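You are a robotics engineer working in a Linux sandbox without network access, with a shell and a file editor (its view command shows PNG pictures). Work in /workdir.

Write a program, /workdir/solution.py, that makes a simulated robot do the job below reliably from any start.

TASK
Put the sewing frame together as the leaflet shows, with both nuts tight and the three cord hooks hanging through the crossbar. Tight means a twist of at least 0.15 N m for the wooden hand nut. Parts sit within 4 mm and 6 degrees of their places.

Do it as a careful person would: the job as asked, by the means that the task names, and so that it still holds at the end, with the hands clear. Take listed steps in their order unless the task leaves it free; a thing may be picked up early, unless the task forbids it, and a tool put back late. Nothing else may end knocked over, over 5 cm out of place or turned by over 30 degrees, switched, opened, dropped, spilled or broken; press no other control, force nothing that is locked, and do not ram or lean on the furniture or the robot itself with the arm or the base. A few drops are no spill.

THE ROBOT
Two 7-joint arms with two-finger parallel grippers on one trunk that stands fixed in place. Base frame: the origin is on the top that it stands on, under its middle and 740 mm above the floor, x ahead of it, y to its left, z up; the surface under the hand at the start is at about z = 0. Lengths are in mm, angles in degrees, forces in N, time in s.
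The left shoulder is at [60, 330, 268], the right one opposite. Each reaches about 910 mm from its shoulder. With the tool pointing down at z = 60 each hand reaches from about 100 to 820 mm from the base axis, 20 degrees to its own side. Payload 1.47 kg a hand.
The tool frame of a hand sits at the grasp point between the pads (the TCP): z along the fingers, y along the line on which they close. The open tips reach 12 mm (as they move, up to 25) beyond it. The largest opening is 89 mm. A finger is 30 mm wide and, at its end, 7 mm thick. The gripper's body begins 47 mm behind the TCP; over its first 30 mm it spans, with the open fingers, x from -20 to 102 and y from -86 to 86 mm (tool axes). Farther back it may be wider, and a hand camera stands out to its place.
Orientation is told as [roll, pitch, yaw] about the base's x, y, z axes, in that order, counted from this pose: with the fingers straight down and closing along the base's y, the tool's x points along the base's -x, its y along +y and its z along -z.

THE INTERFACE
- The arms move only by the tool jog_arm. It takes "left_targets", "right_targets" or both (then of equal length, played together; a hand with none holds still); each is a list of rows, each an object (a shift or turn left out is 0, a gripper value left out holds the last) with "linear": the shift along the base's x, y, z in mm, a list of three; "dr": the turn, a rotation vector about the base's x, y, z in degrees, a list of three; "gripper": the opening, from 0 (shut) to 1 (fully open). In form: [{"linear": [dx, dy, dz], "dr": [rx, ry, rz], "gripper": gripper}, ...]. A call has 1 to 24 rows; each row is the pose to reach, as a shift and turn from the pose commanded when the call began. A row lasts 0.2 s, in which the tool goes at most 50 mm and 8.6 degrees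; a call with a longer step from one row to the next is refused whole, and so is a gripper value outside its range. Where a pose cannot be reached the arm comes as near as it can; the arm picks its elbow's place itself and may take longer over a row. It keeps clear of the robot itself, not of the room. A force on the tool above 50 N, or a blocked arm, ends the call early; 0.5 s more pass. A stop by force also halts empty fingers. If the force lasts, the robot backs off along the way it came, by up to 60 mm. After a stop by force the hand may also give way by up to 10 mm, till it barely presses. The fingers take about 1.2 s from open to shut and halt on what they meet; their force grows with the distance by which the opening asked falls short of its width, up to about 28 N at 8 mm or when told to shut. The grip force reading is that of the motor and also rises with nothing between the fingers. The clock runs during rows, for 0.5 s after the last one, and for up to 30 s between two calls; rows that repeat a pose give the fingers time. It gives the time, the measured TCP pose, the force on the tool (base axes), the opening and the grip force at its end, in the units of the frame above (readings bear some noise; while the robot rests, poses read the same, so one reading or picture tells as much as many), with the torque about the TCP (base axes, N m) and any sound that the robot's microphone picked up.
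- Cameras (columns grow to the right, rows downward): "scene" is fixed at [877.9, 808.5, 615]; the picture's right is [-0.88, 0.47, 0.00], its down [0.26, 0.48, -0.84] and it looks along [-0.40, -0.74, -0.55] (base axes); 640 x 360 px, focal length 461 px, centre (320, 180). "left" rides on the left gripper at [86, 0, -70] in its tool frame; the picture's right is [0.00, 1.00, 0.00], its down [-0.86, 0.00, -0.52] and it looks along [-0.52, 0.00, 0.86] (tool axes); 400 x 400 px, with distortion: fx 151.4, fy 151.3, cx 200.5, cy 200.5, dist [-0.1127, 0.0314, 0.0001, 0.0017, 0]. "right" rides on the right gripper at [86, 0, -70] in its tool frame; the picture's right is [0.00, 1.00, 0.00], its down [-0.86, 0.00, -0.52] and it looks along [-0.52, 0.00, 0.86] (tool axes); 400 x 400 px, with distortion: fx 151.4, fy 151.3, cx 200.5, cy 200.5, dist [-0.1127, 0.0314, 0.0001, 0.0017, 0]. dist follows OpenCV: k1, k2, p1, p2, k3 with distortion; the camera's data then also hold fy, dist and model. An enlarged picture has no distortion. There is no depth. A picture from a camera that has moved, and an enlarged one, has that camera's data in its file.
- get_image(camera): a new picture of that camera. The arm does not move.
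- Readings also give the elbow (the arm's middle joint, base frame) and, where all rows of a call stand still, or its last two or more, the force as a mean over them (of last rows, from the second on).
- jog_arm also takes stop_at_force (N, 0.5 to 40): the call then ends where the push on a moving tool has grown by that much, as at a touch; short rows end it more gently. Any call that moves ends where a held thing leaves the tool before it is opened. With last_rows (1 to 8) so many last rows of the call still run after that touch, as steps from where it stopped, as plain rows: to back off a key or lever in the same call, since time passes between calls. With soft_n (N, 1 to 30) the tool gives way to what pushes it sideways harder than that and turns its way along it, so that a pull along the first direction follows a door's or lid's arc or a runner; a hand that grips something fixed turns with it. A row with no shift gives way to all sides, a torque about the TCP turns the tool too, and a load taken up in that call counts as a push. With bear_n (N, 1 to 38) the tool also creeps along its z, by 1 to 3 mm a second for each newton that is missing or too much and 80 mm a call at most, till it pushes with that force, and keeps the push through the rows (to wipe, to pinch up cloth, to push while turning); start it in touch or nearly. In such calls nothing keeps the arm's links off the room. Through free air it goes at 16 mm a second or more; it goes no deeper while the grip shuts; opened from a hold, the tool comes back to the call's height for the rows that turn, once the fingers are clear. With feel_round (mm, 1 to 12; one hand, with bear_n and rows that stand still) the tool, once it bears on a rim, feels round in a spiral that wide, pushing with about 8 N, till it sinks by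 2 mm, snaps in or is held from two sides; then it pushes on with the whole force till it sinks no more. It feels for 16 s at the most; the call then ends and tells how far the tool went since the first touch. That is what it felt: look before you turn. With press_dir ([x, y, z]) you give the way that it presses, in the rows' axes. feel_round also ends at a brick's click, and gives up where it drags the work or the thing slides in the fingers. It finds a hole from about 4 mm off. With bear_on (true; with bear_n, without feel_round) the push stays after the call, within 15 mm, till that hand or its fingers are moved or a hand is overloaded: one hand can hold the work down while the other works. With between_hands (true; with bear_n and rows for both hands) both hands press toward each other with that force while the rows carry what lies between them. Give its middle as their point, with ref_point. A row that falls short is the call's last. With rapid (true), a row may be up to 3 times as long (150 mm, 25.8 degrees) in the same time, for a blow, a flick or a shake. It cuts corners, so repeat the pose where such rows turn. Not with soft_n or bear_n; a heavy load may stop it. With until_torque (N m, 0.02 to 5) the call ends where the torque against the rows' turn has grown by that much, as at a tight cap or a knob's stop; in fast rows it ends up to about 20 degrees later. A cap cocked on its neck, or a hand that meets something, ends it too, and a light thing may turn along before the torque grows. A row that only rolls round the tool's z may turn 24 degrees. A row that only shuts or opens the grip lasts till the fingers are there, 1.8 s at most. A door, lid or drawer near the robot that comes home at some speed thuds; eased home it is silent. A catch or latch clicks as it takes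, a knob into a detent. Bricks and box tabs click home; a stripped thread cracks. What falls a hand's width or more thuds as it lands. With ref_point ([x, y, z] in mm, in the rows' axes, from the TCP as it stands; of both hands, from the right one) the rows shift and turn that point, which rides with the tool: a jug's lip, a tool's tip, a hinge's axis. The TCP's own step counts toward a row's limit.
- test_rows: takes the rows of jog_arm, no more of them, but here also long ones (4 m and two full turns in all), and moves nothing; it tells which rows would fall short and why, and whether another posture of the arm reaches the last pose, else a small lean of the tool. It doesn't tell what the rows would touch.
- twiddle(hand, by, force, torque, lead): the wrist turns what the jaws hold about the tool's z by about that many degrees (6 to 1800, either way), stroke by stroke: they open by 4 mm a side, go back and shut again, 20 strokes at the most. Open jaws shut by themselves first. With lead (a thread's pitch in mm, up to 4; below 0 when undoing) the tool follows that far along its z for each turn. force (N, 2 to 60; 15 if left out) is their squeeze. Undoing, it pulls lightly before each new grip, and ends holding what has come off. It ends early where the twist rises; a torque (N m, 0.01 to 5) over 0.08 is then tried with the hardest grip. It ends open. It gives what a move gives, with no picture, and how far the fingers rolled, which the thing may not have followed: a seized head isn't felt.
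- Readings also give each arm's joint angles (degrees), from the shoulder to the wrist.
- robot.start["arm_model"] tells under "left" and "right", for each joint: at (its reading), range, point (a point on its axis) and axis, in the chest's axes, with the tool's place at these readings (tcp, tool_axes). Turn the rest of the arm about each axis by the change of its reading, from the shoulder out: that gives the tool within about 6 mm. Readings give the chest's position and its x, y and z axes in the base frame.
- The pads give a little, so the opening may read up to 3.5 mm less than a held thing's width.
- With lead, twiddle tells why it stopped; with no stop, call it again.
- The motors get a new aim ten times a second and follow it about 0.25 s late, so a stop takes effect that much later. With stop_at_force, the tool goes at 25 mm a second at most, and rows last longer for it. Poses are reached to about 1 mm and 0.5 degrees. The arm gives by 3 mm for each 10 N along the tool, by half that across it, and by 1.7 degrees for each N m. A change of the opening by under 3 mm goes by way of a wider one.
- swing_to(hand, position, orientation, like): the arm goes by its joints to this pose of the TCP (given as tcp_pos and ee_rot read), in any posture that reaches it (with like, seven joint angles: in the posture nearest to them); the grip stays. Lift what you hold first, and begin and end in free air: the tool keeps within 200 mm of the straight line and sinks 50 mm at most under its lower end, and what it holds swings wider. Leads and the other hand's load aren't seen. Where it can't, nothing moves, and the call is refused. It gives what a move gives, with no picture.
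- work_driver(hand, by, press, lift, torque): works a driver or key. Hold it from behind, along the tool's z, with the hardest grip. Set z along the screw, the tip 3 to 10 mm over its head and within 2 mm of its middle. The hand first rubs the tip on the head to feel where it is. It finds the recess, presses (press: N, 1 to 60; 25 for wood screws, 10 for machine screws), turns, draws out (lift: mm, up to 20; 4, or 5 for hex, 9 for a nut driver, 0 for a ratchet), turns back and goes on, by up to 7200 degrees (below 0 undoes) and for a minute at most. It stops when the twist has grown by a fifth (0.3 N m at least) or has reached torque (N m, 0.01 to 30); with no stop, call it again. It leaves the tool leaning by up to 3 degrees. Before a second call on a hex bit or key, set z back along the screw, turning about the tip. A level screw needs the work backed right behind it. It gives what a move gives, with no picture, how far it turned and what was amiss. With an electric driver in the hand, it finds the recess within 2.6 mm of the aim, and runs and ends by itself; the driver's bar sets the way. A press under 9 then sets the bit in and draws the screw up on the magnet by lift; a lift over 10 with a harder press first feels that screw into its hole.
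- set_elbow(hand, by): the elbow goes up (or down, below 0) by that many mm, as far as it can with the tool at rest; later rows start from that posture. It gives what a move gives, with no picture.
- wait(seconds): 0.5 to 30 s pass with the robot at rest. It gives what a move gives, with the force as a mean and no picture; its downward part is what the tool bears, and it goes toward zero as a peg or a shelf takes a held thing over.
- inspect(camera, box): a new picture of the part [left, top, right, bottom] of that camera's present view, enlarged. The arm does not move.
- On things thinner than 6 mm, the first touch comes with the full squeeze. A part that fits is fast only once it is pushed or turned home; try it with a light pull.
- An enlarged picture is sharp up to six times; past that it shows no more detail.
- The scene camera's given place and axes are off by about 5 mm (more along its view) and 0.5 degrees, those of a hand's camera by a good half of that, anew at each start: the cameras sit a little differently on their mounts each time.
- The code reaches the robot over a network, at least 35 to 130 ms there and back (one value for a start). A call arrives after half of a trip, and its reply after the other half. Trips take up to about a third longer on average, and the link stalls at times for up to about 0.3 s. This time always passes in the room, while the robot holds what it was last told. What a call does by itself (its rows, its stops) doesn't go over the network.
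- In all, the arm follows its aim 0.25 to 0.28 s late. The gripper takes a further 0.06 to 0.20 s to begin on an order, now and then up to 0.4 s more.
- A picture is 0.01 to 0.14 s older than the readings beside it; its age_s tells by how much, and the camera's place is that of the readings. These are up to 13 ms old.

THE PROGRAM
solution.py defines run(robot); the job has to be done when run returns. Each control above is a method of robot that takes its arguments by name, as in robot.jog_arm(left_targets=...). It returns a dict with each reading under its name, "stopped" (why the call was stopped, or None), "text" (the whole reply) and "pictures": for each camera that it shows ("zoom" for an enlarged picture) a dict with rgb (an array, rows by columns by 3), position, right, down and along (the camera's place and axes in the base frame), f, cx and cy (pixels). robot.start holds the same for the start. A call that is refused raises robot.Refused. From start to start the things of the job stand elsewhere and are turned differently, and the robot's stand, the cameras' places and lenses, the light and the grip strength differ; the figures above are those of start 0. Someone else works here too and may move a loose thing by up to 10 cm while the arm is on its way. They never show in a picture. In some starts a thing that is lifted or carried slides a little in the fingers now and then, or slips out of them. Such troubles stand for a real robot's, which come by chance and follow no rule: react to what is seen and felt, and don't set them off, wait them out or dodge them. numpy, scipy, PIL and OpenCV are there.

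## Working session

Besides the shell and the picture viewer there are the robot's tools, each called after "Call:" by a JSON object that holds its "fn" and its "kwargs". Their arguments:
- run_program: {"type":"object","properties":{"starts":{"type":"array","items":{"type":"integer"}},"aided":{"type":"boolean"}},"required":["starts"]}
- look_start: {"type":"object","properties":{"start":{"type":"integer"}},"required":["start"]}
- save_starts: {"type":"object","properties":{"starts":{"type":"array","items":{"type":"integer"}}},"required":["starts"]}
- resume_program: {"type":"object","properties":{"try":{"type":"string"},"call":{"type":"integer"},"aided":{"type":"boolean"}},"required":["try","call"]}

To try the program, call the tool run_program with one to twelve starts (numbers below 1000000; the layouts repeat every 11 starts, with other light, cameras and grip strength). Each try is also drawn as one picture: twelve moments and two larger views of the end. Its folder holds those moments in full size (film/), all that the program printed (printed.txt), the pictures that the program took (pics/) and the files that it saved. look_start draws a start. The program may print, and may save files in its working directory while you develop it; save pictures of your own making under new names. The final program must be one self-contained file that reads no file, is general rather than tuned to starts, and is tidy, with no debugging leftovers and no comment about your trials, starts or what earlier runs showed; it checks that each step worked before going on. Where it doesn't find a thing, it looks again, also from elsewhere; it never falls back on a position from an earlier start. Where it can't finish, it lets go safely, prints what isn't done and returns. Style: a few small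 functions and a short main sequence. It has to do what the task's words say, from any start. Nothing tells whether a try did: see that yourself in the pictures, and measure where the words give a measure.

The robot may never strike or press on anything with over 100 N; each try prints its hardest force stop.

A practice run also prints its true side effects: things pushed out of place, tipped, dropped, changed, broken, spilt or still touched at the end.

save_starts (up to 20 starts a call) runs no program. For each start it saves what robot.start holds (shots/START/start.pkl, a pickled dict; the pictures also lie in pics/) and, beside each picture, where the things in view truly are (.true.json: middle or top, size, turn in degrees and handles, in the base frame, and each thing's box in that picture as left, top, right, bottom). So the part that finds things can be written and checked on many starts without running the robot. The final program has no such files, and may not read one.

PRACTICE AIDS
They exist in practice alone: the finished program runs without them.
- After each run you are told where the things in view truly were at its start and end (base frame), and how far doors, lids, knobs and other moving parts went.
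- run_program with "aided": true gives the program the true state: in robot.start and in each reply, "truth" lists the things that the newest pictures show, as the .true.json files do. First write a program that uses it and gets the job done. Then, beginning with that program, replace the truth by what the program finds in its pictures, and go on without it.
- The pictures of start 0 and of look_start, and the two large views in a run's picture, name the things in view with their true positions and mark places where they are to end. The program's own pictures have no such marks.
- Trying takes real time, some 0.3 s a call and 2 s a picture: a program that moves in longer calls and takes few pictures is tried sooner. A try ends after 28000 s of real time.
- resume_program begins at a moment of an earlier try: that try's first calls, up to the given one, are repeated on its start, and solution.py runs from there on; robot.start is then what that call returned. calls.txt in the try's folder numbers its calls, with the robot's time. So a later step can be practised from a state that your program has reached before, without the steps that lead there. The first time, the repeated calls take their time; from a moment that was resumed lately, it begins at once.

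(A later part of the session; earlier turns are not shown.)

```bash
cd /workdir/dev && wc -l p*.py && cat p1_vision.py
```

```text
  402 p1_vision.py
  187 p2_hand.py
  577 p3_job.py
   82 p9_log.py
 1248 total
"""Assemble the sewing frame in the leaflet's order, guided by the hand cameras and by touch.

Lengths are in mm and angles in degrees. A pose is a 4 x 4 matrix. A part's own frame has its
origin in the middle of its underside, z up and y along its length.
"""
from dataclasses import dataclass, field
from itertools import product

import cv2
import numpy as np
from numpy.linalg import inv, norm
from scipy import ndimage, optimize
from scipy.spatial.transform import Rotation

UP = np.array([0.0, 0.0, 1.0])


# ---------------------------------------------------------------- poses

def pose(xyz=(0, 0, 0), yaw=0.0, pitch=0.0, roll=0.0):
    T = np.eye(4)
    T[:3, :3] = Rotation.from_euler("xyz", [roll, pitch, yaw], degrees=True).as_matrix()
    T[:3, 3] = xyz
    return T


def tool_pose(xyz, yaw, pitch=0.0, roll=0.0):
    """A hand's pose from its readings; the fingers point down when pitch and roll are 0."""
    return pose(xyz, yaw, pitch, roll) @ np.diag([-1.0, 1.0, -1.0, 1.0])


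def nudged(T, step):
    """T shifted by step[:3] and turned about its origin by step[3:], both in the outer axes."""
    out = T.copy()
    out[:3, :3] = Rotation.from_rotvec(step[3:], degrees=True).as_matrix() @ T[:3, :3]
    out[:3, 3] += step[:3]
    return out


def step_to(A, B):
    """The step that nudges pose A onto pose B."""
    turn = Rotation.from_matrix(B[:3, :3] @ A[:3, :3].T).as_rotvec(degrees=True)
    return np.r_[B[:3, 3] - A[:3, 3], turn]


def raised(T, height):
    return pose(UP * height) @ T


def placed(T, points):
    return np.asarray(points, float) @ T[:3, :3].T + T[:3, 3]


def yaw_of(T):
    return np.degrees(np.arctan2(-T[0, 1], T[1, 1]))


def wrapped(angle, period=360.0):
    return (angle + period / 2) % period - period / 2


def unit(v):
    return v / np.maximum(norm(v, axis=-1, keepdims=True), 1e-9)


# ---------------------------------------------------------------- edge models of the parts
# A model has one row for each sample of an edge: point, tangent, the normals of the two faces
# that meet there, and a flag for smooth surfaces, which show an edge only as an outline.

def edge(a, b, face, other, smooth=0, gap=3.0):
    a, b = np.array(a, float), np.array(b, float)
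    count = max(1, round(norm(b - a) / gap))
    share = (np.arange(count) + 0.5) / count
    rest = np.r_[unit(b - a), face, other, smooth]
    return np.c_[a + np.outer(share, b - a), np.tile(rest, (count, 1))]


def rectangle(dx, dy, x=0.0, y=0.0):
    return np.array([(1, 1), (-1, 1), (-1, -1), (1, -1)]) * [dx / 2, dy / 2] + [x, y]


def polygon(radius, sides, y=0.0):
    angle = np.arange(sides) * 2 * np.pi / sides
    return radius * np.c_[np.cos(angle), np.sin(angle)] + [0, y]


def circle(radius, y=0.0):
    sides = int(16 + 2 * radius)
    return polygon(radius / np.cos(np.pi / sides), sides, y)


def rim(corners, z, face=UP, gap=3.0):
    """A level outline, between a level face and the walls round it."""
    return np.vstack([edge([*a, z], [*b, z], face, unit(np.r_[b[1] - a[1], a[0] - b[0], 0]), gap=gap)
                      for a, b in zip(corners, np.roll(corners, -1, axis=0))])


def slab(width, length, z, face=UP):
    """The outline of a long block, with its short ends sampled closely."""
    a, b, c, d = np.c_[rectangle(width, length), np.full(4, z)]
    return np.vstack([edge(p, q, face, unit(np.cross(q - p, UP)), gap=norm(q - p) / count)
                      for p, q, count in [(a, b, 10), (b, c, 30), (c, d, 10), (d, a, 30)]])


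def hole(corners, z, gap=2.0):
    rows = rim(corners, z, gap=gap)
    rows[:, 9:12] = UP
    return rows


def ridges(corners, low, high):
    """The upright edges of a prism."""
    walls = rim(corners, 0, gap=np.inf)[:, 9:12]
    return np.vstack([edge([*c, low], [*c, high], walls[i - 1], walls[i]) for i, c in enumerate(corners)])


def flanks(corners, height):
    """The lower and upright edges of a prism."""
    return [rim(corners, 0, -UP, gap=5), ridges(corners, 0, height)]


def tube(a, b, radius, gap=3.0):
    """A round rod whose axis is square to x."""
    side = np.cross(unit(np.subtract(b, a, dtype=float)), [1, 0, 0])
    ring = [c * np.array([1, 0, 0]) + s * side for c, s in polygon(1, 72)]
    return np.vstack([edge(a + radius * ring[i - 1], b + radius * ring[i - 1], ring[i - 2] + ring[i - 1],
                           ring[i - 1] + ring[i], 1, gap) for i in range(len(ring))])


def box(size):
    return np.array(list(product((-0.5, 0.5), (-0.5, 0.5), (0, 1)))) * size


# Colours, as ranges of hue (degrees) and of chroma.
WOOD, BROWN, RED = ((24, 58), (15, 255)), ((5, 62), (8, 110)), ((-10, 23), (25, 255))
BLACK, BRASS = ((-180, 80), (0, 48)), ((34, 66), (25, 255))


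@dataclass(eq=False)
class Kind:
    name: str
    size: tuple             # the box round it
    rest: float             # height of its underside where it is laid out
    period: float           # turn after which it looks the same from above, 0 if round
    top: np.ndarray         # level edges that are seen from above
    tint: tuple             # its colour ...
    probes: list            # ... at these points
    sides: list = field(default_factory=list)       # further edges
    hidden: list = field(default_factory=list)      # edges that show once it is out of its holder
    details: list = field(default_factory=list)     # groups of points that deserve a close look
    least: float = 0.5      # the lowest score in a search that is worth a closer fit
    solid: list = None      # boxes inside it, which hide what lies behind

    def __post_init__(self):
        self.solid = self.solid or [box(np.subtract(self.size, 3)) + 1.5 * UP]
        self.edges = np.vstack([self.top, *self.sides])


BOARD_TOP, BED_TOP = 12.0, 36.0
ROW_X, POST_Y, SLOT_Y = 35.0, 112.0, 50.0       # the bed's row of holes, the crossbar's slots
GROOVE_DEPTH, TENON, SHOULDER, POST_LENGTH, PITCH = 9.0, 28.0, 163.5, 210.0, 1.75
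COLLAR_HEIGHT, BAR_HEIGHT, NUT_HEIGHT, HOOK_DROP, HOOK_LENGTH = 11.0, 14.0, 16.0, 49.0, 61.0
HEXAGON = polygon(33.9 / np.sqrt(3), 6)
TENON_CORNERS = np.array([placed(pose(yaw=turn), (8, y, 0))[:2] for turn in range(0, 360, 90) for y in (-6.8, 6.8)])
HOOK_WIRE = np.array([(0, y, z) for y, z in [(0, 49), (0, 18), (4.6, 13.4), (6.5, 8.6), (4.6, 3.8), (0, 1.8),
                                             (-4.6, 3.8), (-6.5, 8.6)]])
POST_TIP = np.vstack([rim(circle(3.5), POST_LENGTH, gap=1.5), tube((0, 0, 190), (0, 0, 204), 5.7, 1.5)])

BED = Kind("frame bed", (130, 274, BED_TOP), BOARD_TOP, 360,
           np.vstack([rim(rectangle(130, 274), BED_TOP, gap=6),
                      hole(rectangle(12.9, 159.2, ROW_X), BED_TOP, gap=5),
                      *[hole(rectangle(16.4, 16.4, ROW_X, y), BED_TOP) for y in (-POST_Y, POST_Y)]]),
           WOOD, [(x, y, BED_TOP) for x in (-40, 0) for y in (-100, 0, 100)],
           [rim(rectangle(130, 274), 0, -UP, gap=12)], least=0.35)
RACK = Kind("hook rack", (30, 150, 64), BOARD_TOP, 180, slab(30, 150, 64),
            BROWN, [(0, y, 64) for y in (-68, -22, 22, 68)])
STAND = Kind("stand", (44, 140, 32), BOARD_TOP, 180, slab(44, 140, 32),
             BROWN, [(x, y, 32) for x in (-15, 15) for y in (-62, 0, 62)])
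STRIP = Kind("fence strip", (12, 158, 22), BOARD_TOP, 180, slab(11.7, 157.4, 22),
             BROWN, [(0, y, 22) for y in (-70, -35, 0, 35, 70)],
             [slab(11.7, 157.4, 0, -UP), ridges(rectangle(11.7, 157.4), 0, 22)])
POST = Kind("upright", (28, 28, POST_LENGTH), 16.0, 0,
            np.vstack([rim(circle(3.5), POST_LENGTH), rim(circle(12), SHOULDER), rim(circle(14), TENON + 6)]),
            WOOD, [(0, 0, z) for z in (50, 80, 110, 140, 170, 200)],
            [tube((0, 0, 45), (0, 0, 145), 9.5, 5), tube((0, 0, 168), (0, 0, 203), 5.7),
             rim(circle(14), TENON, -UP), rim(circle(12), SHOULDER - 4, -UP), rim(circle(6), POST_LENGTH - 6)],
            hidden=[rim(TENON_CORNERS, 1.1, -UP, gap=0.8), ridges(TENON_CORNERS, 2, 14)],
            details=[box((28, 28, 35)), box((24, 24, 20)) + UP * 155], least=0.25,
            solid=[box((13.4, 13.4, 130)) + UP * 33, box((19.5, 19.5, 4)) + UP * TENON])
COLLAR = Kind("collar", (36, 36, COLLAR_HEIGHT), BOARD_TOP, 0,
              np.vstack([rim(circle(18), COLLAR_HEIGHT), hole(circle(6.5), COLLAR_HEIGHT)]),
              BLACK, [(*p, COLLAR_HEIGHT) for p in polygon(12, 6)], [rim(circle(18), 0, -UP)], least=0.4,
              solid=[box((25, 25, 9)) + UP])
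BAR = Kind("crossbar", (26, 262, BAR_HEIGHT), 20.0, 180,
           np.vstack([rim(rectangle(26, 262), BAR_HEIGHT, gap=5),
                      *[hole(circle(6.65, y), BAR_HEIGHT) for y in (-POST_Y, POST_Y)],
                      *[hole(rectangle(6.6, 22.4, 0, y), BAR_HEIGHT, 2.5) for y in (-SLOT_Y, 0, SLOT_Y)]]),
           WOOD, [(0, y, BAR_HEIGHT) for y in (-125, -80, -25, 25, 80, 125)],
           flanks(rectangle(26, 262), BAR_HEIGHT), least=0.35)
NUT = Kind("hand nut", (39, 34, NUT_HEIGHT), BOARD_TOP, 60,
           np.vstack([rim(HEXAGON, NUT_HEIGHT, gap=2.5), hole(circle(6.3), NUT_HEIGHT)]),
           RED, [(*p, NUT_HEIGHT) for p in polygon(12, 6)],
           flanks(HEXAGON, NUT_HEIGHT), least=0.35, solid=[box((24, 24, 14)) + UP])
HOOK = Kind("cord hook", (20, 20, HOOK_LENGTH), 27.0, 0, rim(circle(9.8), HOOK_LENGTH),
            BRASS, [(*p, HOOK_LENGTH) for p in polygon(6, 6)],
            [rim(circle(9.8), HOOK_DROP, -UP), tube((0, 0, HOOK_DROP), (0, 0, HOOK_LENGTH), 10, 2)],
            hidden=[tube(a, b, 1.8, 1.5) for a, b in zip(HOOK_WIRE, HOOK_WIRE[1:])], least=0.4,
            solid=[box((13, 13, 10)) + UP * 50])


# ---------------------------------------------------------------- seeing

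class View:
    """A picture. `mount` is the camera's error: a step in its own axes."""

    def __init__(self, picture, mount):
        self.picture, self.mount, self.told = picture, mount, camera_pose(picture)
        self.rgb = picture["rgb"].astype(np.float32)
        self.solids = []    # poses and boxes of what is in the way
        self.own = []       # boxes inside the part that is looked at

    def camera(self):
        return self.told @ nudged(np.eye(4), self.mount)

    def project(self, points):
        p, local = self.picture, placed(inv(self.camera()), points)
        xy = local[..., :2] / np.maximum(local[..., 2:], 1.0)
        return lens(p, xy) - 0.5

    def scale(self, point):
        """Pixels for each mm at this point."""
        return self.picture["f"] / max(placed(inv(self.camera()), point)[2], 20.0)

    def shows(self, points, solids=()):
        """Which points lie in the picture with nothing known in front of them."""
        uv, eye = self.project(points), self.camera()[:3, 3]
        inside = np.all((uv > 3) & (uv < np.array(self.rgb.shape[1::-1]) - 4), axis=-1)
        for T, corners in [*self.solids, *solids]:
            start = placed(inv(T), eye)
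            ray = placed(inv(T), np.asarray(points)[inside]) - start + 1e-6
            a, b = (corners[0] - start) / ray, (corners[-1] - start) / ray
            enter, leave = np.minimum(a, b).max(axis=-1), np.maximum(a, b).min(axis=-1)
            inside[inside] = ~((enter < leave) & (enter < 1) & (leave > 0))
        return inside

    def visible(self, edges, T):
        """The rows of a model that can be seen with the part at pose T."""
        ray = placed(inv(T), self.camera()[:3, 3]) - edges[:, :3]
        one, two = (ray * edges[:, 6:9]).sum(axis=1) > 0, (ray * edges[:, 9:12]).sum(axis=1) > 0
        edges = edges[np.where(edges[:, 12] > 0, one != two, one | two)]
        return edges[self.shows(placed(T, edges[:, :3]), [(T, corners) for corners in self.own])]

    def sample(self, uv, image=None):
        """Values of the picture, or of a map of it, at these pixels."""
        image = self.rgb if image is None else image
        flat = uv.reshape(-1, 2).astype(np.float32)
        grid = np.pad(flat, ((0, -len(flat) % 512 or 512), (0, 0))).reshape(-1, 512, 2)
        values = cv2.remap(image, grid, None, cv2.INTER_LINEAR, borderMode=cv2.BORDER_REPLICATE)
        return values.reshape(-1, image.shape[2])[:len(flat)].reshape(*uv.shape[:-1], -1)


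def camera_pose(picture):
    T = pose(picture["position"])
    T[:3, :3] = Rotation.from_matrix(np.c_[picture["right"], picture["down"], picture["along"]]).as_matrix()
    return T


def lens(picture, xy):
    """Pixels for directions x / z, y / z in a camera's axes."""
    if picture.get("dist") is not None:
        k1, k2, p1, p2, k3 = picture["dist"]
        x, y = xy[..., :1], xy[..., 1:]
        r2 = x * x + y * y
        skew = np.concatenate([2 * p1 * x * y + p2 * (r2 + 2 * x * x), p1 * (r2 + 2 * y * y) + 2 * p2 * x * y], -1)
        xy = xy * (1 + r2 * (k1 + r2 * (k2 + r2 * k3))) + skew
    return xy * picture["f"] + [picture["cx"], picture["cy"]]


def edge_field(rgb, blur):
    """Each pixel's edge direction as a doubled angle, of length near 1 on any clear edge."""
    image = cv2.GaussianBlur(np.log(rgb + 15), (0, 0), blur)
    gx, gy = [cv2.Sobel(image, cv2.CV_32F, dx, 1 - dx) * (blur / 8) for dx in (1, 0)]
    xx, yy, xy = (gx * gx).sum(axis=2), (gy * gy).sum(axis=2), (gx * gy).sum(axis=2)
    return np.dstack([yy - xx, -2 * xy]) / (xx + yy + 0.05 ** 2)[..., None]


def doubled(direction):
    x, y = np.moveaxis(unit(direction), -1, 0)
    return np.stack([x * x - y * y, 2 * x * y], axis=-1)


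def trace(view, edges, T, reach):
    """Follow a model's visible edges in the picture, up to `reach` mm from where they are expected.

    Gives the model's points, the pixels found, the normals there and which points showed an edge.
    """
    edges = view.visible(edges, T)
    points = edges[:, :3]
    if not len(points):
        return points, np.zeros((0, 2)), np.zeros((0, 2)), np.zeros(0, bool)
    uv = view.project(placed(T, points))
    along = unit(view.project(placed(T, points + 0.1 * edges[:, 3:6])) - uv)
    across = along[:, ::-1] * [-1, 1]
    band = max(reach * view.scale(placed(T, points.mean(axis=0))), 1.5)
    offsets = np.arange(-band - 3, band + 3.01, 0.25)
    line = uv[:, None] + offsets[:, None] * across[:, None]
    profile = np.mean([view.sample(line + k * along[:, None]) for k in (-1.5, 0, 1.5)], axis=0)
    slope = norm(ndimage.gaussian_filter1d(profile, 3.5, axis=1, order=1), axis=2) * 4
    strength = slope / (2.0 + 0.015 * profile.mean(axis=2))
    peak = (slope == ndimage.maximum_filter1d(slope, 7, axis=1)) & (abs(offsets) <= band) & (strength > 0.8)
    merit = peak * strength / (strength + 3) * np.exp(-(offsets / band) ** 2)
    return points, uv + offsets[merit.argmax(axis=1), None] * across, across, merit.max(axis=1) > 0


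def misses(view, T, traced):
    points, found, across, seen = traced
    return ((view.project(placed(T, points[seen])) - found[seen]) * across[seen]).sum(axis=1)


def agreement(views, edges, T):
    """The share of a model's visible edges that the pictures bear out."""
    seen = np.concatenate([trace(view, edges, T, 0.4)[3] for view in views])
    return seen.sum() / max(len(seen), 15)


def refine(views, edges, T, spread, reaches=(2.5, 1.2, 0.6, 0.4), axes=np.eye(4)):
    """Fit a model's pose to the pictures; `spread` is how far each step in `axes` may plausibly go."""
    spread, start = np.array(spread, float), inv(axes) @ T
    free, step = spread > 0, np.zeros(6)

    def moved(values):
        step[free] = values
        return axes @ nudged(start, step)

    def errors(values):
        at = moved(values)
        return np.concatenate([misses(view, at, t) for view, t in zip(views, traces)] + [3 * values / spread[free]])

    for reach in reaches:
        traces = [trace(view, edges, T, reach) for view in views]
        T = moved(optimize.least_squares(errors, step[free], loss="soft_l1", f_scale=0.5, max_nfev=12).x)
    return T


def match(views, edges, poses, blur):
    """How well a model's edges, blurred by so many mm, lie along the pictures' at each of some nearby poses."""
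    poses, total, count = np.array(poses), np.zeros(len(poses)), 0
    middle = poses[len(poses) // 2]
    for view in views:
        rows = view.visible(edges, middle)
        if not len(rows):
            continue
        rows = rows[::len(rows) // 150 + 1]
        strokes = edge_field(view.rgb, max(1.0, blur * view.scale(placed(middle, rows[:, :3].mean(axis=0)))))
        uv, ahead = [view.project(np.einsum("nij,kj->nki", poses[:, :3, :3], p) + poses[:, None, :3, 3])
                     for p in (rows[:, :3], rows[:, :3] + 0.1 * rows[:, 3:6])]
        total += (view.sample(uv, strokes) * doubled(ahead - uv)).sum(axis=(1, 2))
        count += len(rows)
    return total / max(count, 15)


def best_of(views, edges, poses, blur=1.0):
    scores = match(views, edges, poses, blur)
    return poses[np.argmax(scores) if scores.any() else len(poses) // 2]


def has_tint(view, kind, T):
    points = placed(T, kind.probes)
    rgb = view.sample(view.project(points))[view.shows(points)]
    (low, high), (pale, vivid) = kind.tint
    chroma = np.ptp(rgb, axis=1)
    hue = np.degrees(np.arctan2(np.sqrt(3) * (rgb[:, 1] - rgb[:, 2]), rgb @ (2, -1, -1))) * (chroma > 7)
    return len(rgb) > 1 and np.mean((low <= hue) & (hue <= high) & (pale <= chroma) & (chroma <= vivid)) >= 0.5


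def sweep(view, kind, z, centre, half, cell=1.5):
    """Likely poses of a kind of part, standing level at height z within a square, the best first."""
    ticks = np.arange(-half, half + cell, cell)
    xs, ys = np.meshgrid(centre[0] + ticks, centre[1] + ticks)
    fields = {}
    for level in np.unique(kind.top[:, 2]):
        points = np.dstack([xs, ys, np.full_like(xs, z + level)])
        smooth = cv2.GaussianBlur(view.rgb, (0, 0), max(0.3, 0.4 * cell * view.scale([*centre[:2], z + level])))
        fields[level] = edge_field(view.sample(view.project(points), smooth), 0.9) * view.shows(points)[..., None]
    radius = int(norm(kind.top[:, :2], axis=1).max() / cell) + 2
    turns = np.arange(0, kind.period, 120 / radius) if kind.period else [0.0]
    best, best_turn = np.full(xs.shape, -1.0), np.zeros(xs.shape)
    for turn in turns:
        score = 0.0
        for level, strokes in fields.items():
            rows, spin = kind.top[kind.top[:, 2] == level], pose(yaw=turn)
            column, row = np.round(placed(spin, rows[:, :3])[:, :2] / cell + radius).astype(int).T
            stamp = np.zeros((2 * radius + 1, 2 * radius + 1, 2), np.float32)
            np.add.at(stamp, (row, column), doubled(placed(spin, rows[:, 3:6])[:, :2]) / len(kind.top))
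            for c in (0, 1):
                score = score + cv2.filter2D(strokes[..., c].copy(), -1, stamp[..., c].copy(),
                                             borderType=cv2.BORDER_CONSTANT)
        best_turn[score > best] = turn
        best = np.maximum(best, score)
    peaks = np.argwhere((best == ndimage.maximum_filter(best, 9)) & (best > 0.25))
    peaks = sorted(map(tuple, peaks), key=lambda at: -best[at])
    return [(best[at], pose([xs[at], ys[at], z], best_turn[at])) for at in peaks[:25]]
```

```bash
cd /workdir/dev && cat p2_hand.py && cat p9_log.py && cat mk.sh
```

```text
# ---------------------------------------------------------------- the hands

FULL_OPENING, TIP = 89.0, 25.0      # the fingertips reach up to TIP beyond the tool's origin
ARM_SPAN = 640.0                    # from the shoulder to the wrist, with the elbow a little bent


class Trouble(Exception):
    """A step went wrong; it may be tried again."""


def enlarge(robot, camera, wide, points, margin):
    """A new picture of the part of a camera's wide view that holds these points."""
    uv, size = wide.project(np.array(points)), np.array(wide.rgb.shape[1::-1])
    half = np.ptp(uv, axis=0) / 2 + margin * wide.scale(np.mean(points, axis=0))
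    half = size * np.clip((half / size).max(), 0.06, 0.5)
    middle = np.clip((uv.min(axis=0) + uv.max(axis=0)) / 2, half, size - half)
    frame = [int(v) for v in (*(middle - half), *(middle + half))]
    return View(robot.inspect(camera=camera, box=frame)["pictures"]["zoom"], wide.mount)


class Overlook:
    """The fixed camera, which sees held parts from the side."""

    def __init__(self, robot):
        self.robot, self.wide = robot, View(robot.start["pictures"]["scene"], np.zeros(6))

    def look(self, points, margin=10.0):
        return enlarge(self.robot, "scene", self.wide, points, margin)

    def align(self, seen, true):
        """Correct the camera's pose, given where something appears to be and where it is."""
        wide = self.wide
        wide.mount[:] = step_to(np.eye(4), inv(wide.told) @ true @ inv(seen) @ wide.camera())


class Hand:
    """One arm with its camera. Its pose is taken from the camera's, which reads more truly."""

    def __init__(self, robot, side):
        self.robot, self.side, self.sign = robot, side, 1 if side == "left" else -1
        self.reply, self.mount, self.bias = robot.start, np.zeros(6), np.zeros(6)
        self.optics = robot.start["pictures"][side]
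        self.carriers = [inv(self.reading()) @ camera_pose(self.optics)]
        self.aim = self.reading()
        self.part = self.grasp = None       # what it holds, and that part's pose in the tool's frame
        self.hold_width = 0.0

    def __getitem__(self, name):
        return self.reply[f"{self.side}_{name}"]

    def call(self, control, **arguments):
        self.reply = getattr(self.robot, control)(**arguments)
        return self.reply["stopped"]

    def reading(self):
        return tool_pose(self["tcp_pos"], *self["ee_rot"][::-1])

    def pose(self):
        return nudged(self.reading(), self.bias)

    def yaw(self):
        """The hand's yaw, counted on from 180 the way its wrist has turned."""
        joints = self["joint angles"]
        rough = 180 + self.sign * (joints[6] - joints[0] - joints[2])
        return rough + wrapped(yaw_of(self.pose()) - rough)

    def carrier(self):
        """The camera's told pose in the tool's frame."""
        return nudged(self.carriers[0], np.mean([step_to(self.carriers[0], c) for c in self.carriers], axis=0))

    def solids(self):
        """Boxes that stand for the fingers, their links and the gripper's body."""
        half = self["width"] / 2
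        boxes = [box((30, 14, 50)) + (0, s * (half + 7), -25) for s in (-1, 1)]
        boxes += [box((40, 41, 35)) + (0, s * (half + 24.5), -47) for s in (-1, 1)]
        return [(self.pose(), corners) for corners in [*boxes, box((70, 130, 250)) - UP * 304]]

    def look(self, points, margin=10.0):
        """An enlarged picture of these points and a margin round them."""
        wide = View(self.optics, self.mount)
        wide.told = self.pose() @ self.carrier()
        view = enlarge(self.robot, self.side, wide, points, margin)
        self.bias = step_to(self.reading(), view.told @ inv(self.carrier()))
        view.solids = self.solids()
        return view

    def reach(self, xyz):
        """How far the wrist is from the shoulder with the fingers pointing down at xyz."""
        return np.hypot(np.hypot(xyz[0] - 60, xyz[1] - 330 * self.sign) - 76, xyz[2] - 21)

    def within_reach(self, xyz):
        """The point, drawn toward the hand's own side of the bench as far as the arm needs."""
        home = np.array([420, 330 * self.sign, xyz[2]])
        points = np.linspace((max(xyz[0], 350), *xyz[1:]), home, 30)
        return next((point for point in points if self.reach(point) < ARM_SPAN - 20), home)

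    def swing(self, xyz):
        """Go by the joints to the elbow-up posture, camera on the far side, shoulder turned from the leaflet."""
        bearing = np.degrees(np.arctan2(330 - xyz[1] * self.sign, xyz[0] - 60))
        self.call("swing_to", hand=self.side, position=[float(v) for v in xyz], orientation=[0, 0, 180],
                  like=[bearing + 30, -25, -25, 120, -10, 85, bearing])
        self.aim = self.pose()

    def follow(self, poses, pace=30.0, opening=None, **options):
        """Move through poses at so many mm a row; tells why it stopped early, if it did."""
        rows, last = [], self.aim
        for T in poses:
            step = step_to(last, T)
            spins = norm(step[:5]) + norm(T[:2, 2]) < 1e-6 and not self.part
            count = int(max(norm(step[:3]) / pace, norm(step[3:]) / (21 if spins else 7.5))) + 1
            rows += [nudged(last, step * (i + 1) / count) for i in range(count)]
            last = T
        rows.append(last)
        grip = {} if opening is None else {"gripper": min(opening / FULL_OPENING, 1.0)}
        for first in range(0, len(rows), 24):
            steps = [step_to(self.aim, T).round(3) for T in rows[first:first + 24]]
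            targets = [{"linear": s[:3].tolist(), "dr": s[3:].tolist(), **grip} for s in steps]
            stopped = self.call("jog_arm", **{f"{self.side}_targets": targets}, **options)
            if stopped:
                way = unit(steps[-1][:3])
                gone = step_to(self.aim, self.pose())
                self.aim = nudged(self.aim, np.r_[way * (way @ gone[:3]), 0, 0, 0] if "stop_at_force" in options else gone)
                return stopped
            self.aim = rows[first:first + 24][-1]
        return None

    def go(self, *poses, **options):
        """Move through free air."""
        stopped = self.follow(poses, **options)
        self.check_hold()
        off = step_to(self.aim, self.pose())
        if stopped or norm(off[:3]) > 8:
            self.aim = self.pose()
            raise Trouble(f"the {self.side} hand did not get there: {stopped}")
        self.aim = nudged(self.aim, off * [0.3, 0.3, 0.3, 0, 0, 0])

    def shift(self, by, **options):
        self.go(pose(by) @ self.aim, **options)

    def rise(self, height):
        """Go straight up to this height from wherever the hand has stopped."""
        for _ in range(3):
            self.aim = self.pose()
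            if not self.follow([raised(self.aim, max(height - self.aim[2, 3], 0))]):
                return

    def press(self, by, force, pace=2.0):
        """Move gently until the push has grown by `force`; tells whether it met something."""
        stopped = self.follow([pose(by) @ self.aim], pace, stop_at_force=force)
        self.check_hold()
        return stopped is not None

    def steer(self, point, goal, within=0.35):
        """Bring a point of the tool's frame over a goal as closely as the arm's small steps allow."""
        for gain in (1.0, 0.7, 0.6, 0.6, 0.6):
            miss = goal - placed(self.pose(), point)
            if norm(miss[:2]) < within and abs(miss[2]) < 1.5:
                return
            self.follow([pose(gain * miss) @ self.aim])
            self.check_hold()

    def set_fingers(self, opening):
        self.call("jog_arm", **{f"{self.side}_targets": [{"gripper": min(opening / FULL_OPENING, 1.0)}]})

    def check_hold(self):
        if self.part and self["width"] < self.hold_width - 4:
            part, self.part = self.part, None
            part.pose, part.lost = self.pose() @ self.grasp, True
            self.set_fingers(50)
            raise Trouble(f"the {part.kind.name} slipped out of the fingers")

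    def let_go(self):
        self.part = None
        self.set_fingers(self["width"] + 16)

    def outline(self, opening=None):
        """Points on the underside of the hand and of what it holds, in the tool's frame."""
        half = (self["width"] if opening is None else opening) / 2
        points = [(x, s * y, z) for s in (-1, 1) for xs, y, z in
                  [((-15, 0, 15), half, TIP), ((-15, 0, 15), half + 9, TIP), ((-15, 15), half + 18, 5),
                   ((-18, 18), half + 42, -22), ((-35, 0, 35), 20, -47), ((-35, 0, 35), 50, -47),
                   ((55, 80, 102), 20, -50), ((-60, -85), 22, -70)] for x in xs]
        if self.part:
            points += list(placed(self.grasp, self.part.filling()))
        return np.array(points, float)


# ======== development logging
import pickle, traceback, time as _time
_L = dict(views=[], fits=[], calls=[], notes=[])
_S = dict(t=0.0, n=0)
np.set_printoptions(precision=1, suppress=True, linewidth=220)
_out = open("trace.txt", "w")
def _p(*a):
    print(f"{_S['t']:6.1f} c{_S['n']} v{len(_L['views'])}", *a, file=_out, flush=True)
def _d(T):
    e = Rotation.from_matrix(T[:3, :3]).as_euler("xyz", degrees=True)
    return f"{T[:3, 3]} rpy{e}"
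class _Robot:
    def __init__(s, r): s._r = r; s.start = r.start; s.Refused = r.Refused
    def __getattr__(s, name):
        def f(**k):
            try: r = getattr(s._r, name)(**k)
            except Exception as e:
                _p("REFUSED", name, str(e)[:300]); raise
            _S['n'] += 1; _S['t'] = r.get('time', _S['t']); _S['truth'] = r.get('truth')
            if name not in ('inspect', 'get_image'):
                h = k.get('hand') or ('left' if 'left_targets' in k else 'right')
                _L['calls'].append((name, k, {a: b for a, b in r.items() if a != 'pictures'}))
                extra = {a: b for a, b in r.items() if not a.startswith(('left', 'right', 'chest', 'stopped in')) and a not in ('text', 'time', 'pictures', 'stopped', 'truth')}
                if r.get('stopped') or set(extra) - {'fingers rolled', 'strokes'} or name not in ('jog_arm', 'swing_to', 'twiddle'):
                    _p('   .', name[:3], h[0], [b for a, b in k.items() if 'targets' not in a and a not in ('hand', 'like', 'orientation')], r[h + '_tcp_pos'], 'F', r[h + '_contact_force'], *(('T', r[h + '_torque'], 'w', r[h + '_width']) if name != 'jog_arm' else ()), '' if 'as much as was asked' in str(r.get('stopped')) else str(r.get('stopped'))[:200], extra or '')
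            return r
        return f
def _wrap(owner, name, after=None, before=None):
    get = (lambda: globals()[name]) if owner is None else (lambda: getattr(owner, name))
    f = get()
    def g(*a, **k):
        if before: before(*a, **k)
        r = f(*a, **k)
        if after: after(r, *a, **k)
        return r
    if owner is None: globals()[name] = g
    else: setattr(owner, name, g)
_V = []
def _view(v, robot, side, *a, **k):
    _V.append(v)
    hand = next((h for h in _S['bench'].hands if h.side == side), None)
    _L['views'].append(dict(meta={a: b for a, b in v.picture.items() if a != 'rgb'}, jpg=cv2.imencode('.jpg', v.picture['rgb'][..., ::-1], [1, 97])[1], tool=hand and v.told @ inv(hand.carrier()), truth=_S.get('truth'),
        held=(hand.part.kind.name, hand.grasp.copy()) if hand and hand.part else None, side=side, mount=v.mount.copy(), t=_S['t']))
_wrap(None, 'enlarge', _view)
_wrap(Bench, '__init__', None, lambda b, r: _S.update(bench=b))
def _solids(v, *a): _L['views'][-1].update(solids=v.solids, own=v.own); _V[:] = []
_wrap(Bench, 'look', _solids)
def _mark(*a, **k): _S['v0'] = len(_L['views'])
def _fit(tag, kind, T):
    _L['fits'].append((tag, kind, T.copy(), list(range(_S['v0'], len(_L['views'])))))
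def _truth(part, T):
    c = placed(T, UP * part.kind.size[2] / 2)
    t = [x for x in _S.get('truth') or [] if x['name'].endswith(part.kind.name)]
    if not t: return ''
    t = min(t, key=lambda x: norm(np.array(x['centre']) - c))
    return f"TRUE-est {np.array(t['centre']) - c} yaw {t['yaw'] - 90} tilt {t.get('tilt')}"
def _sight(r, b, hand, part, within, *a):
    _p('sight' if r else 'MISS', hand.side[0], part.kind.name, within, part.pose[:3, 3], round(yaw_of(part.pose), 1)); _fit('sight' if r else 'MISS', part.kind.name, part.pose)
_wrap(Bench, 'sight', _sight, _mark)
_wrap(Bench, 'calibrate', lambda r, b, h: _p('mount', h.side, h.mount.round(2).tolist(), _d(b.bed.pose)))
_wrap(Bench, 'calibrate_scene', lambda r, b: (_p('mount scene', r, b.scene.wide.mount.round(2).tolist()), _fit('cal', 'frame bed', b.bed.pose)), _mark)
def _mg(r, b, h, *a, **k):
    d = step_to(_S['g0'], h.grasp)
    _p('grasp' if not k else 'inplace', h.part.kind.name, round(r, 2), 'moved', d, 'w', h['width'], 'yaw', round(yaw_of(h.part.pose), 1), _truth(h.part, h.part.pose)); _fit('grasp', h.part.kind.name, h.part.pose)
_wrap(None, 'measure_grasp', _mg, lambda b, h, *a, **k: (_mark(), _S.update(g0=h.grasp.copy())))
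_wrap(None, 'lower', lambda r, b, h, g, *a: _p('lowered', r, round(height_over(h, g), 1)))
_wrap(None, 'post_tip', lambda r, b, h, y: (_p('tip', y, 'lean', r - placed(b.bed.pose, (ROW_X, y, POST_TOP))), _fit('tip', 'tip', pose(r - UP * POST_LENGTH))), _mark)
_wrap(None, 'seat_error', lambda r, b, h, pl, p, g: (_p('seat', p.kind.name, r and round(r, 1), step_to(g, p.pose), _truth(p, p.pose)), _fit('seat', p.kind.name, p.pose)), _mark)
_wrap(None, 'assemble', None, lambda b, p, o: _p('====', p.kind.name, p.y, o))
_wrap(Bench, 'search', None, lambda b, h, p: _p('SEARCH', p.kind.name, _d(p.pose)))
_wrap(Bench, 'pin_down', lambda r, b, h, p, T: (_p('PIN', r, p.kind.name, _d(T), '->', _d(p.pose), _truth(p, p.pose)), _fit('pin', p.kind.name, p.pose if r else T)), _mark)
_wrap(None, 'put_back', None, lambda b, h: _p('PUTBACK'))
_wrap(Trouble, '__init__', None, lambda s, *a: _p('TROUBLE', *a))
_run = run
def run(robot):
    t0 = _time.process_time()
    try: _run(_Robot(robot))
    except Exception: _p(traceback.format_exc()); print(traceback.format_exc()[-100:])
    _p('end cpu', _time.process_time() - t0); print('end', _S['t'])
    pickle.dump(_L, open('log.pkl', 'wb'))
cd /workdir/dev; cat p1_vision.py p2_hand.py p3_job.py > sol.py; cat sol.py p9_log.py > ../solution.py; python -m pyflakes sol.py 2>/dev/null || python -m py_compile ../solution.py
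```

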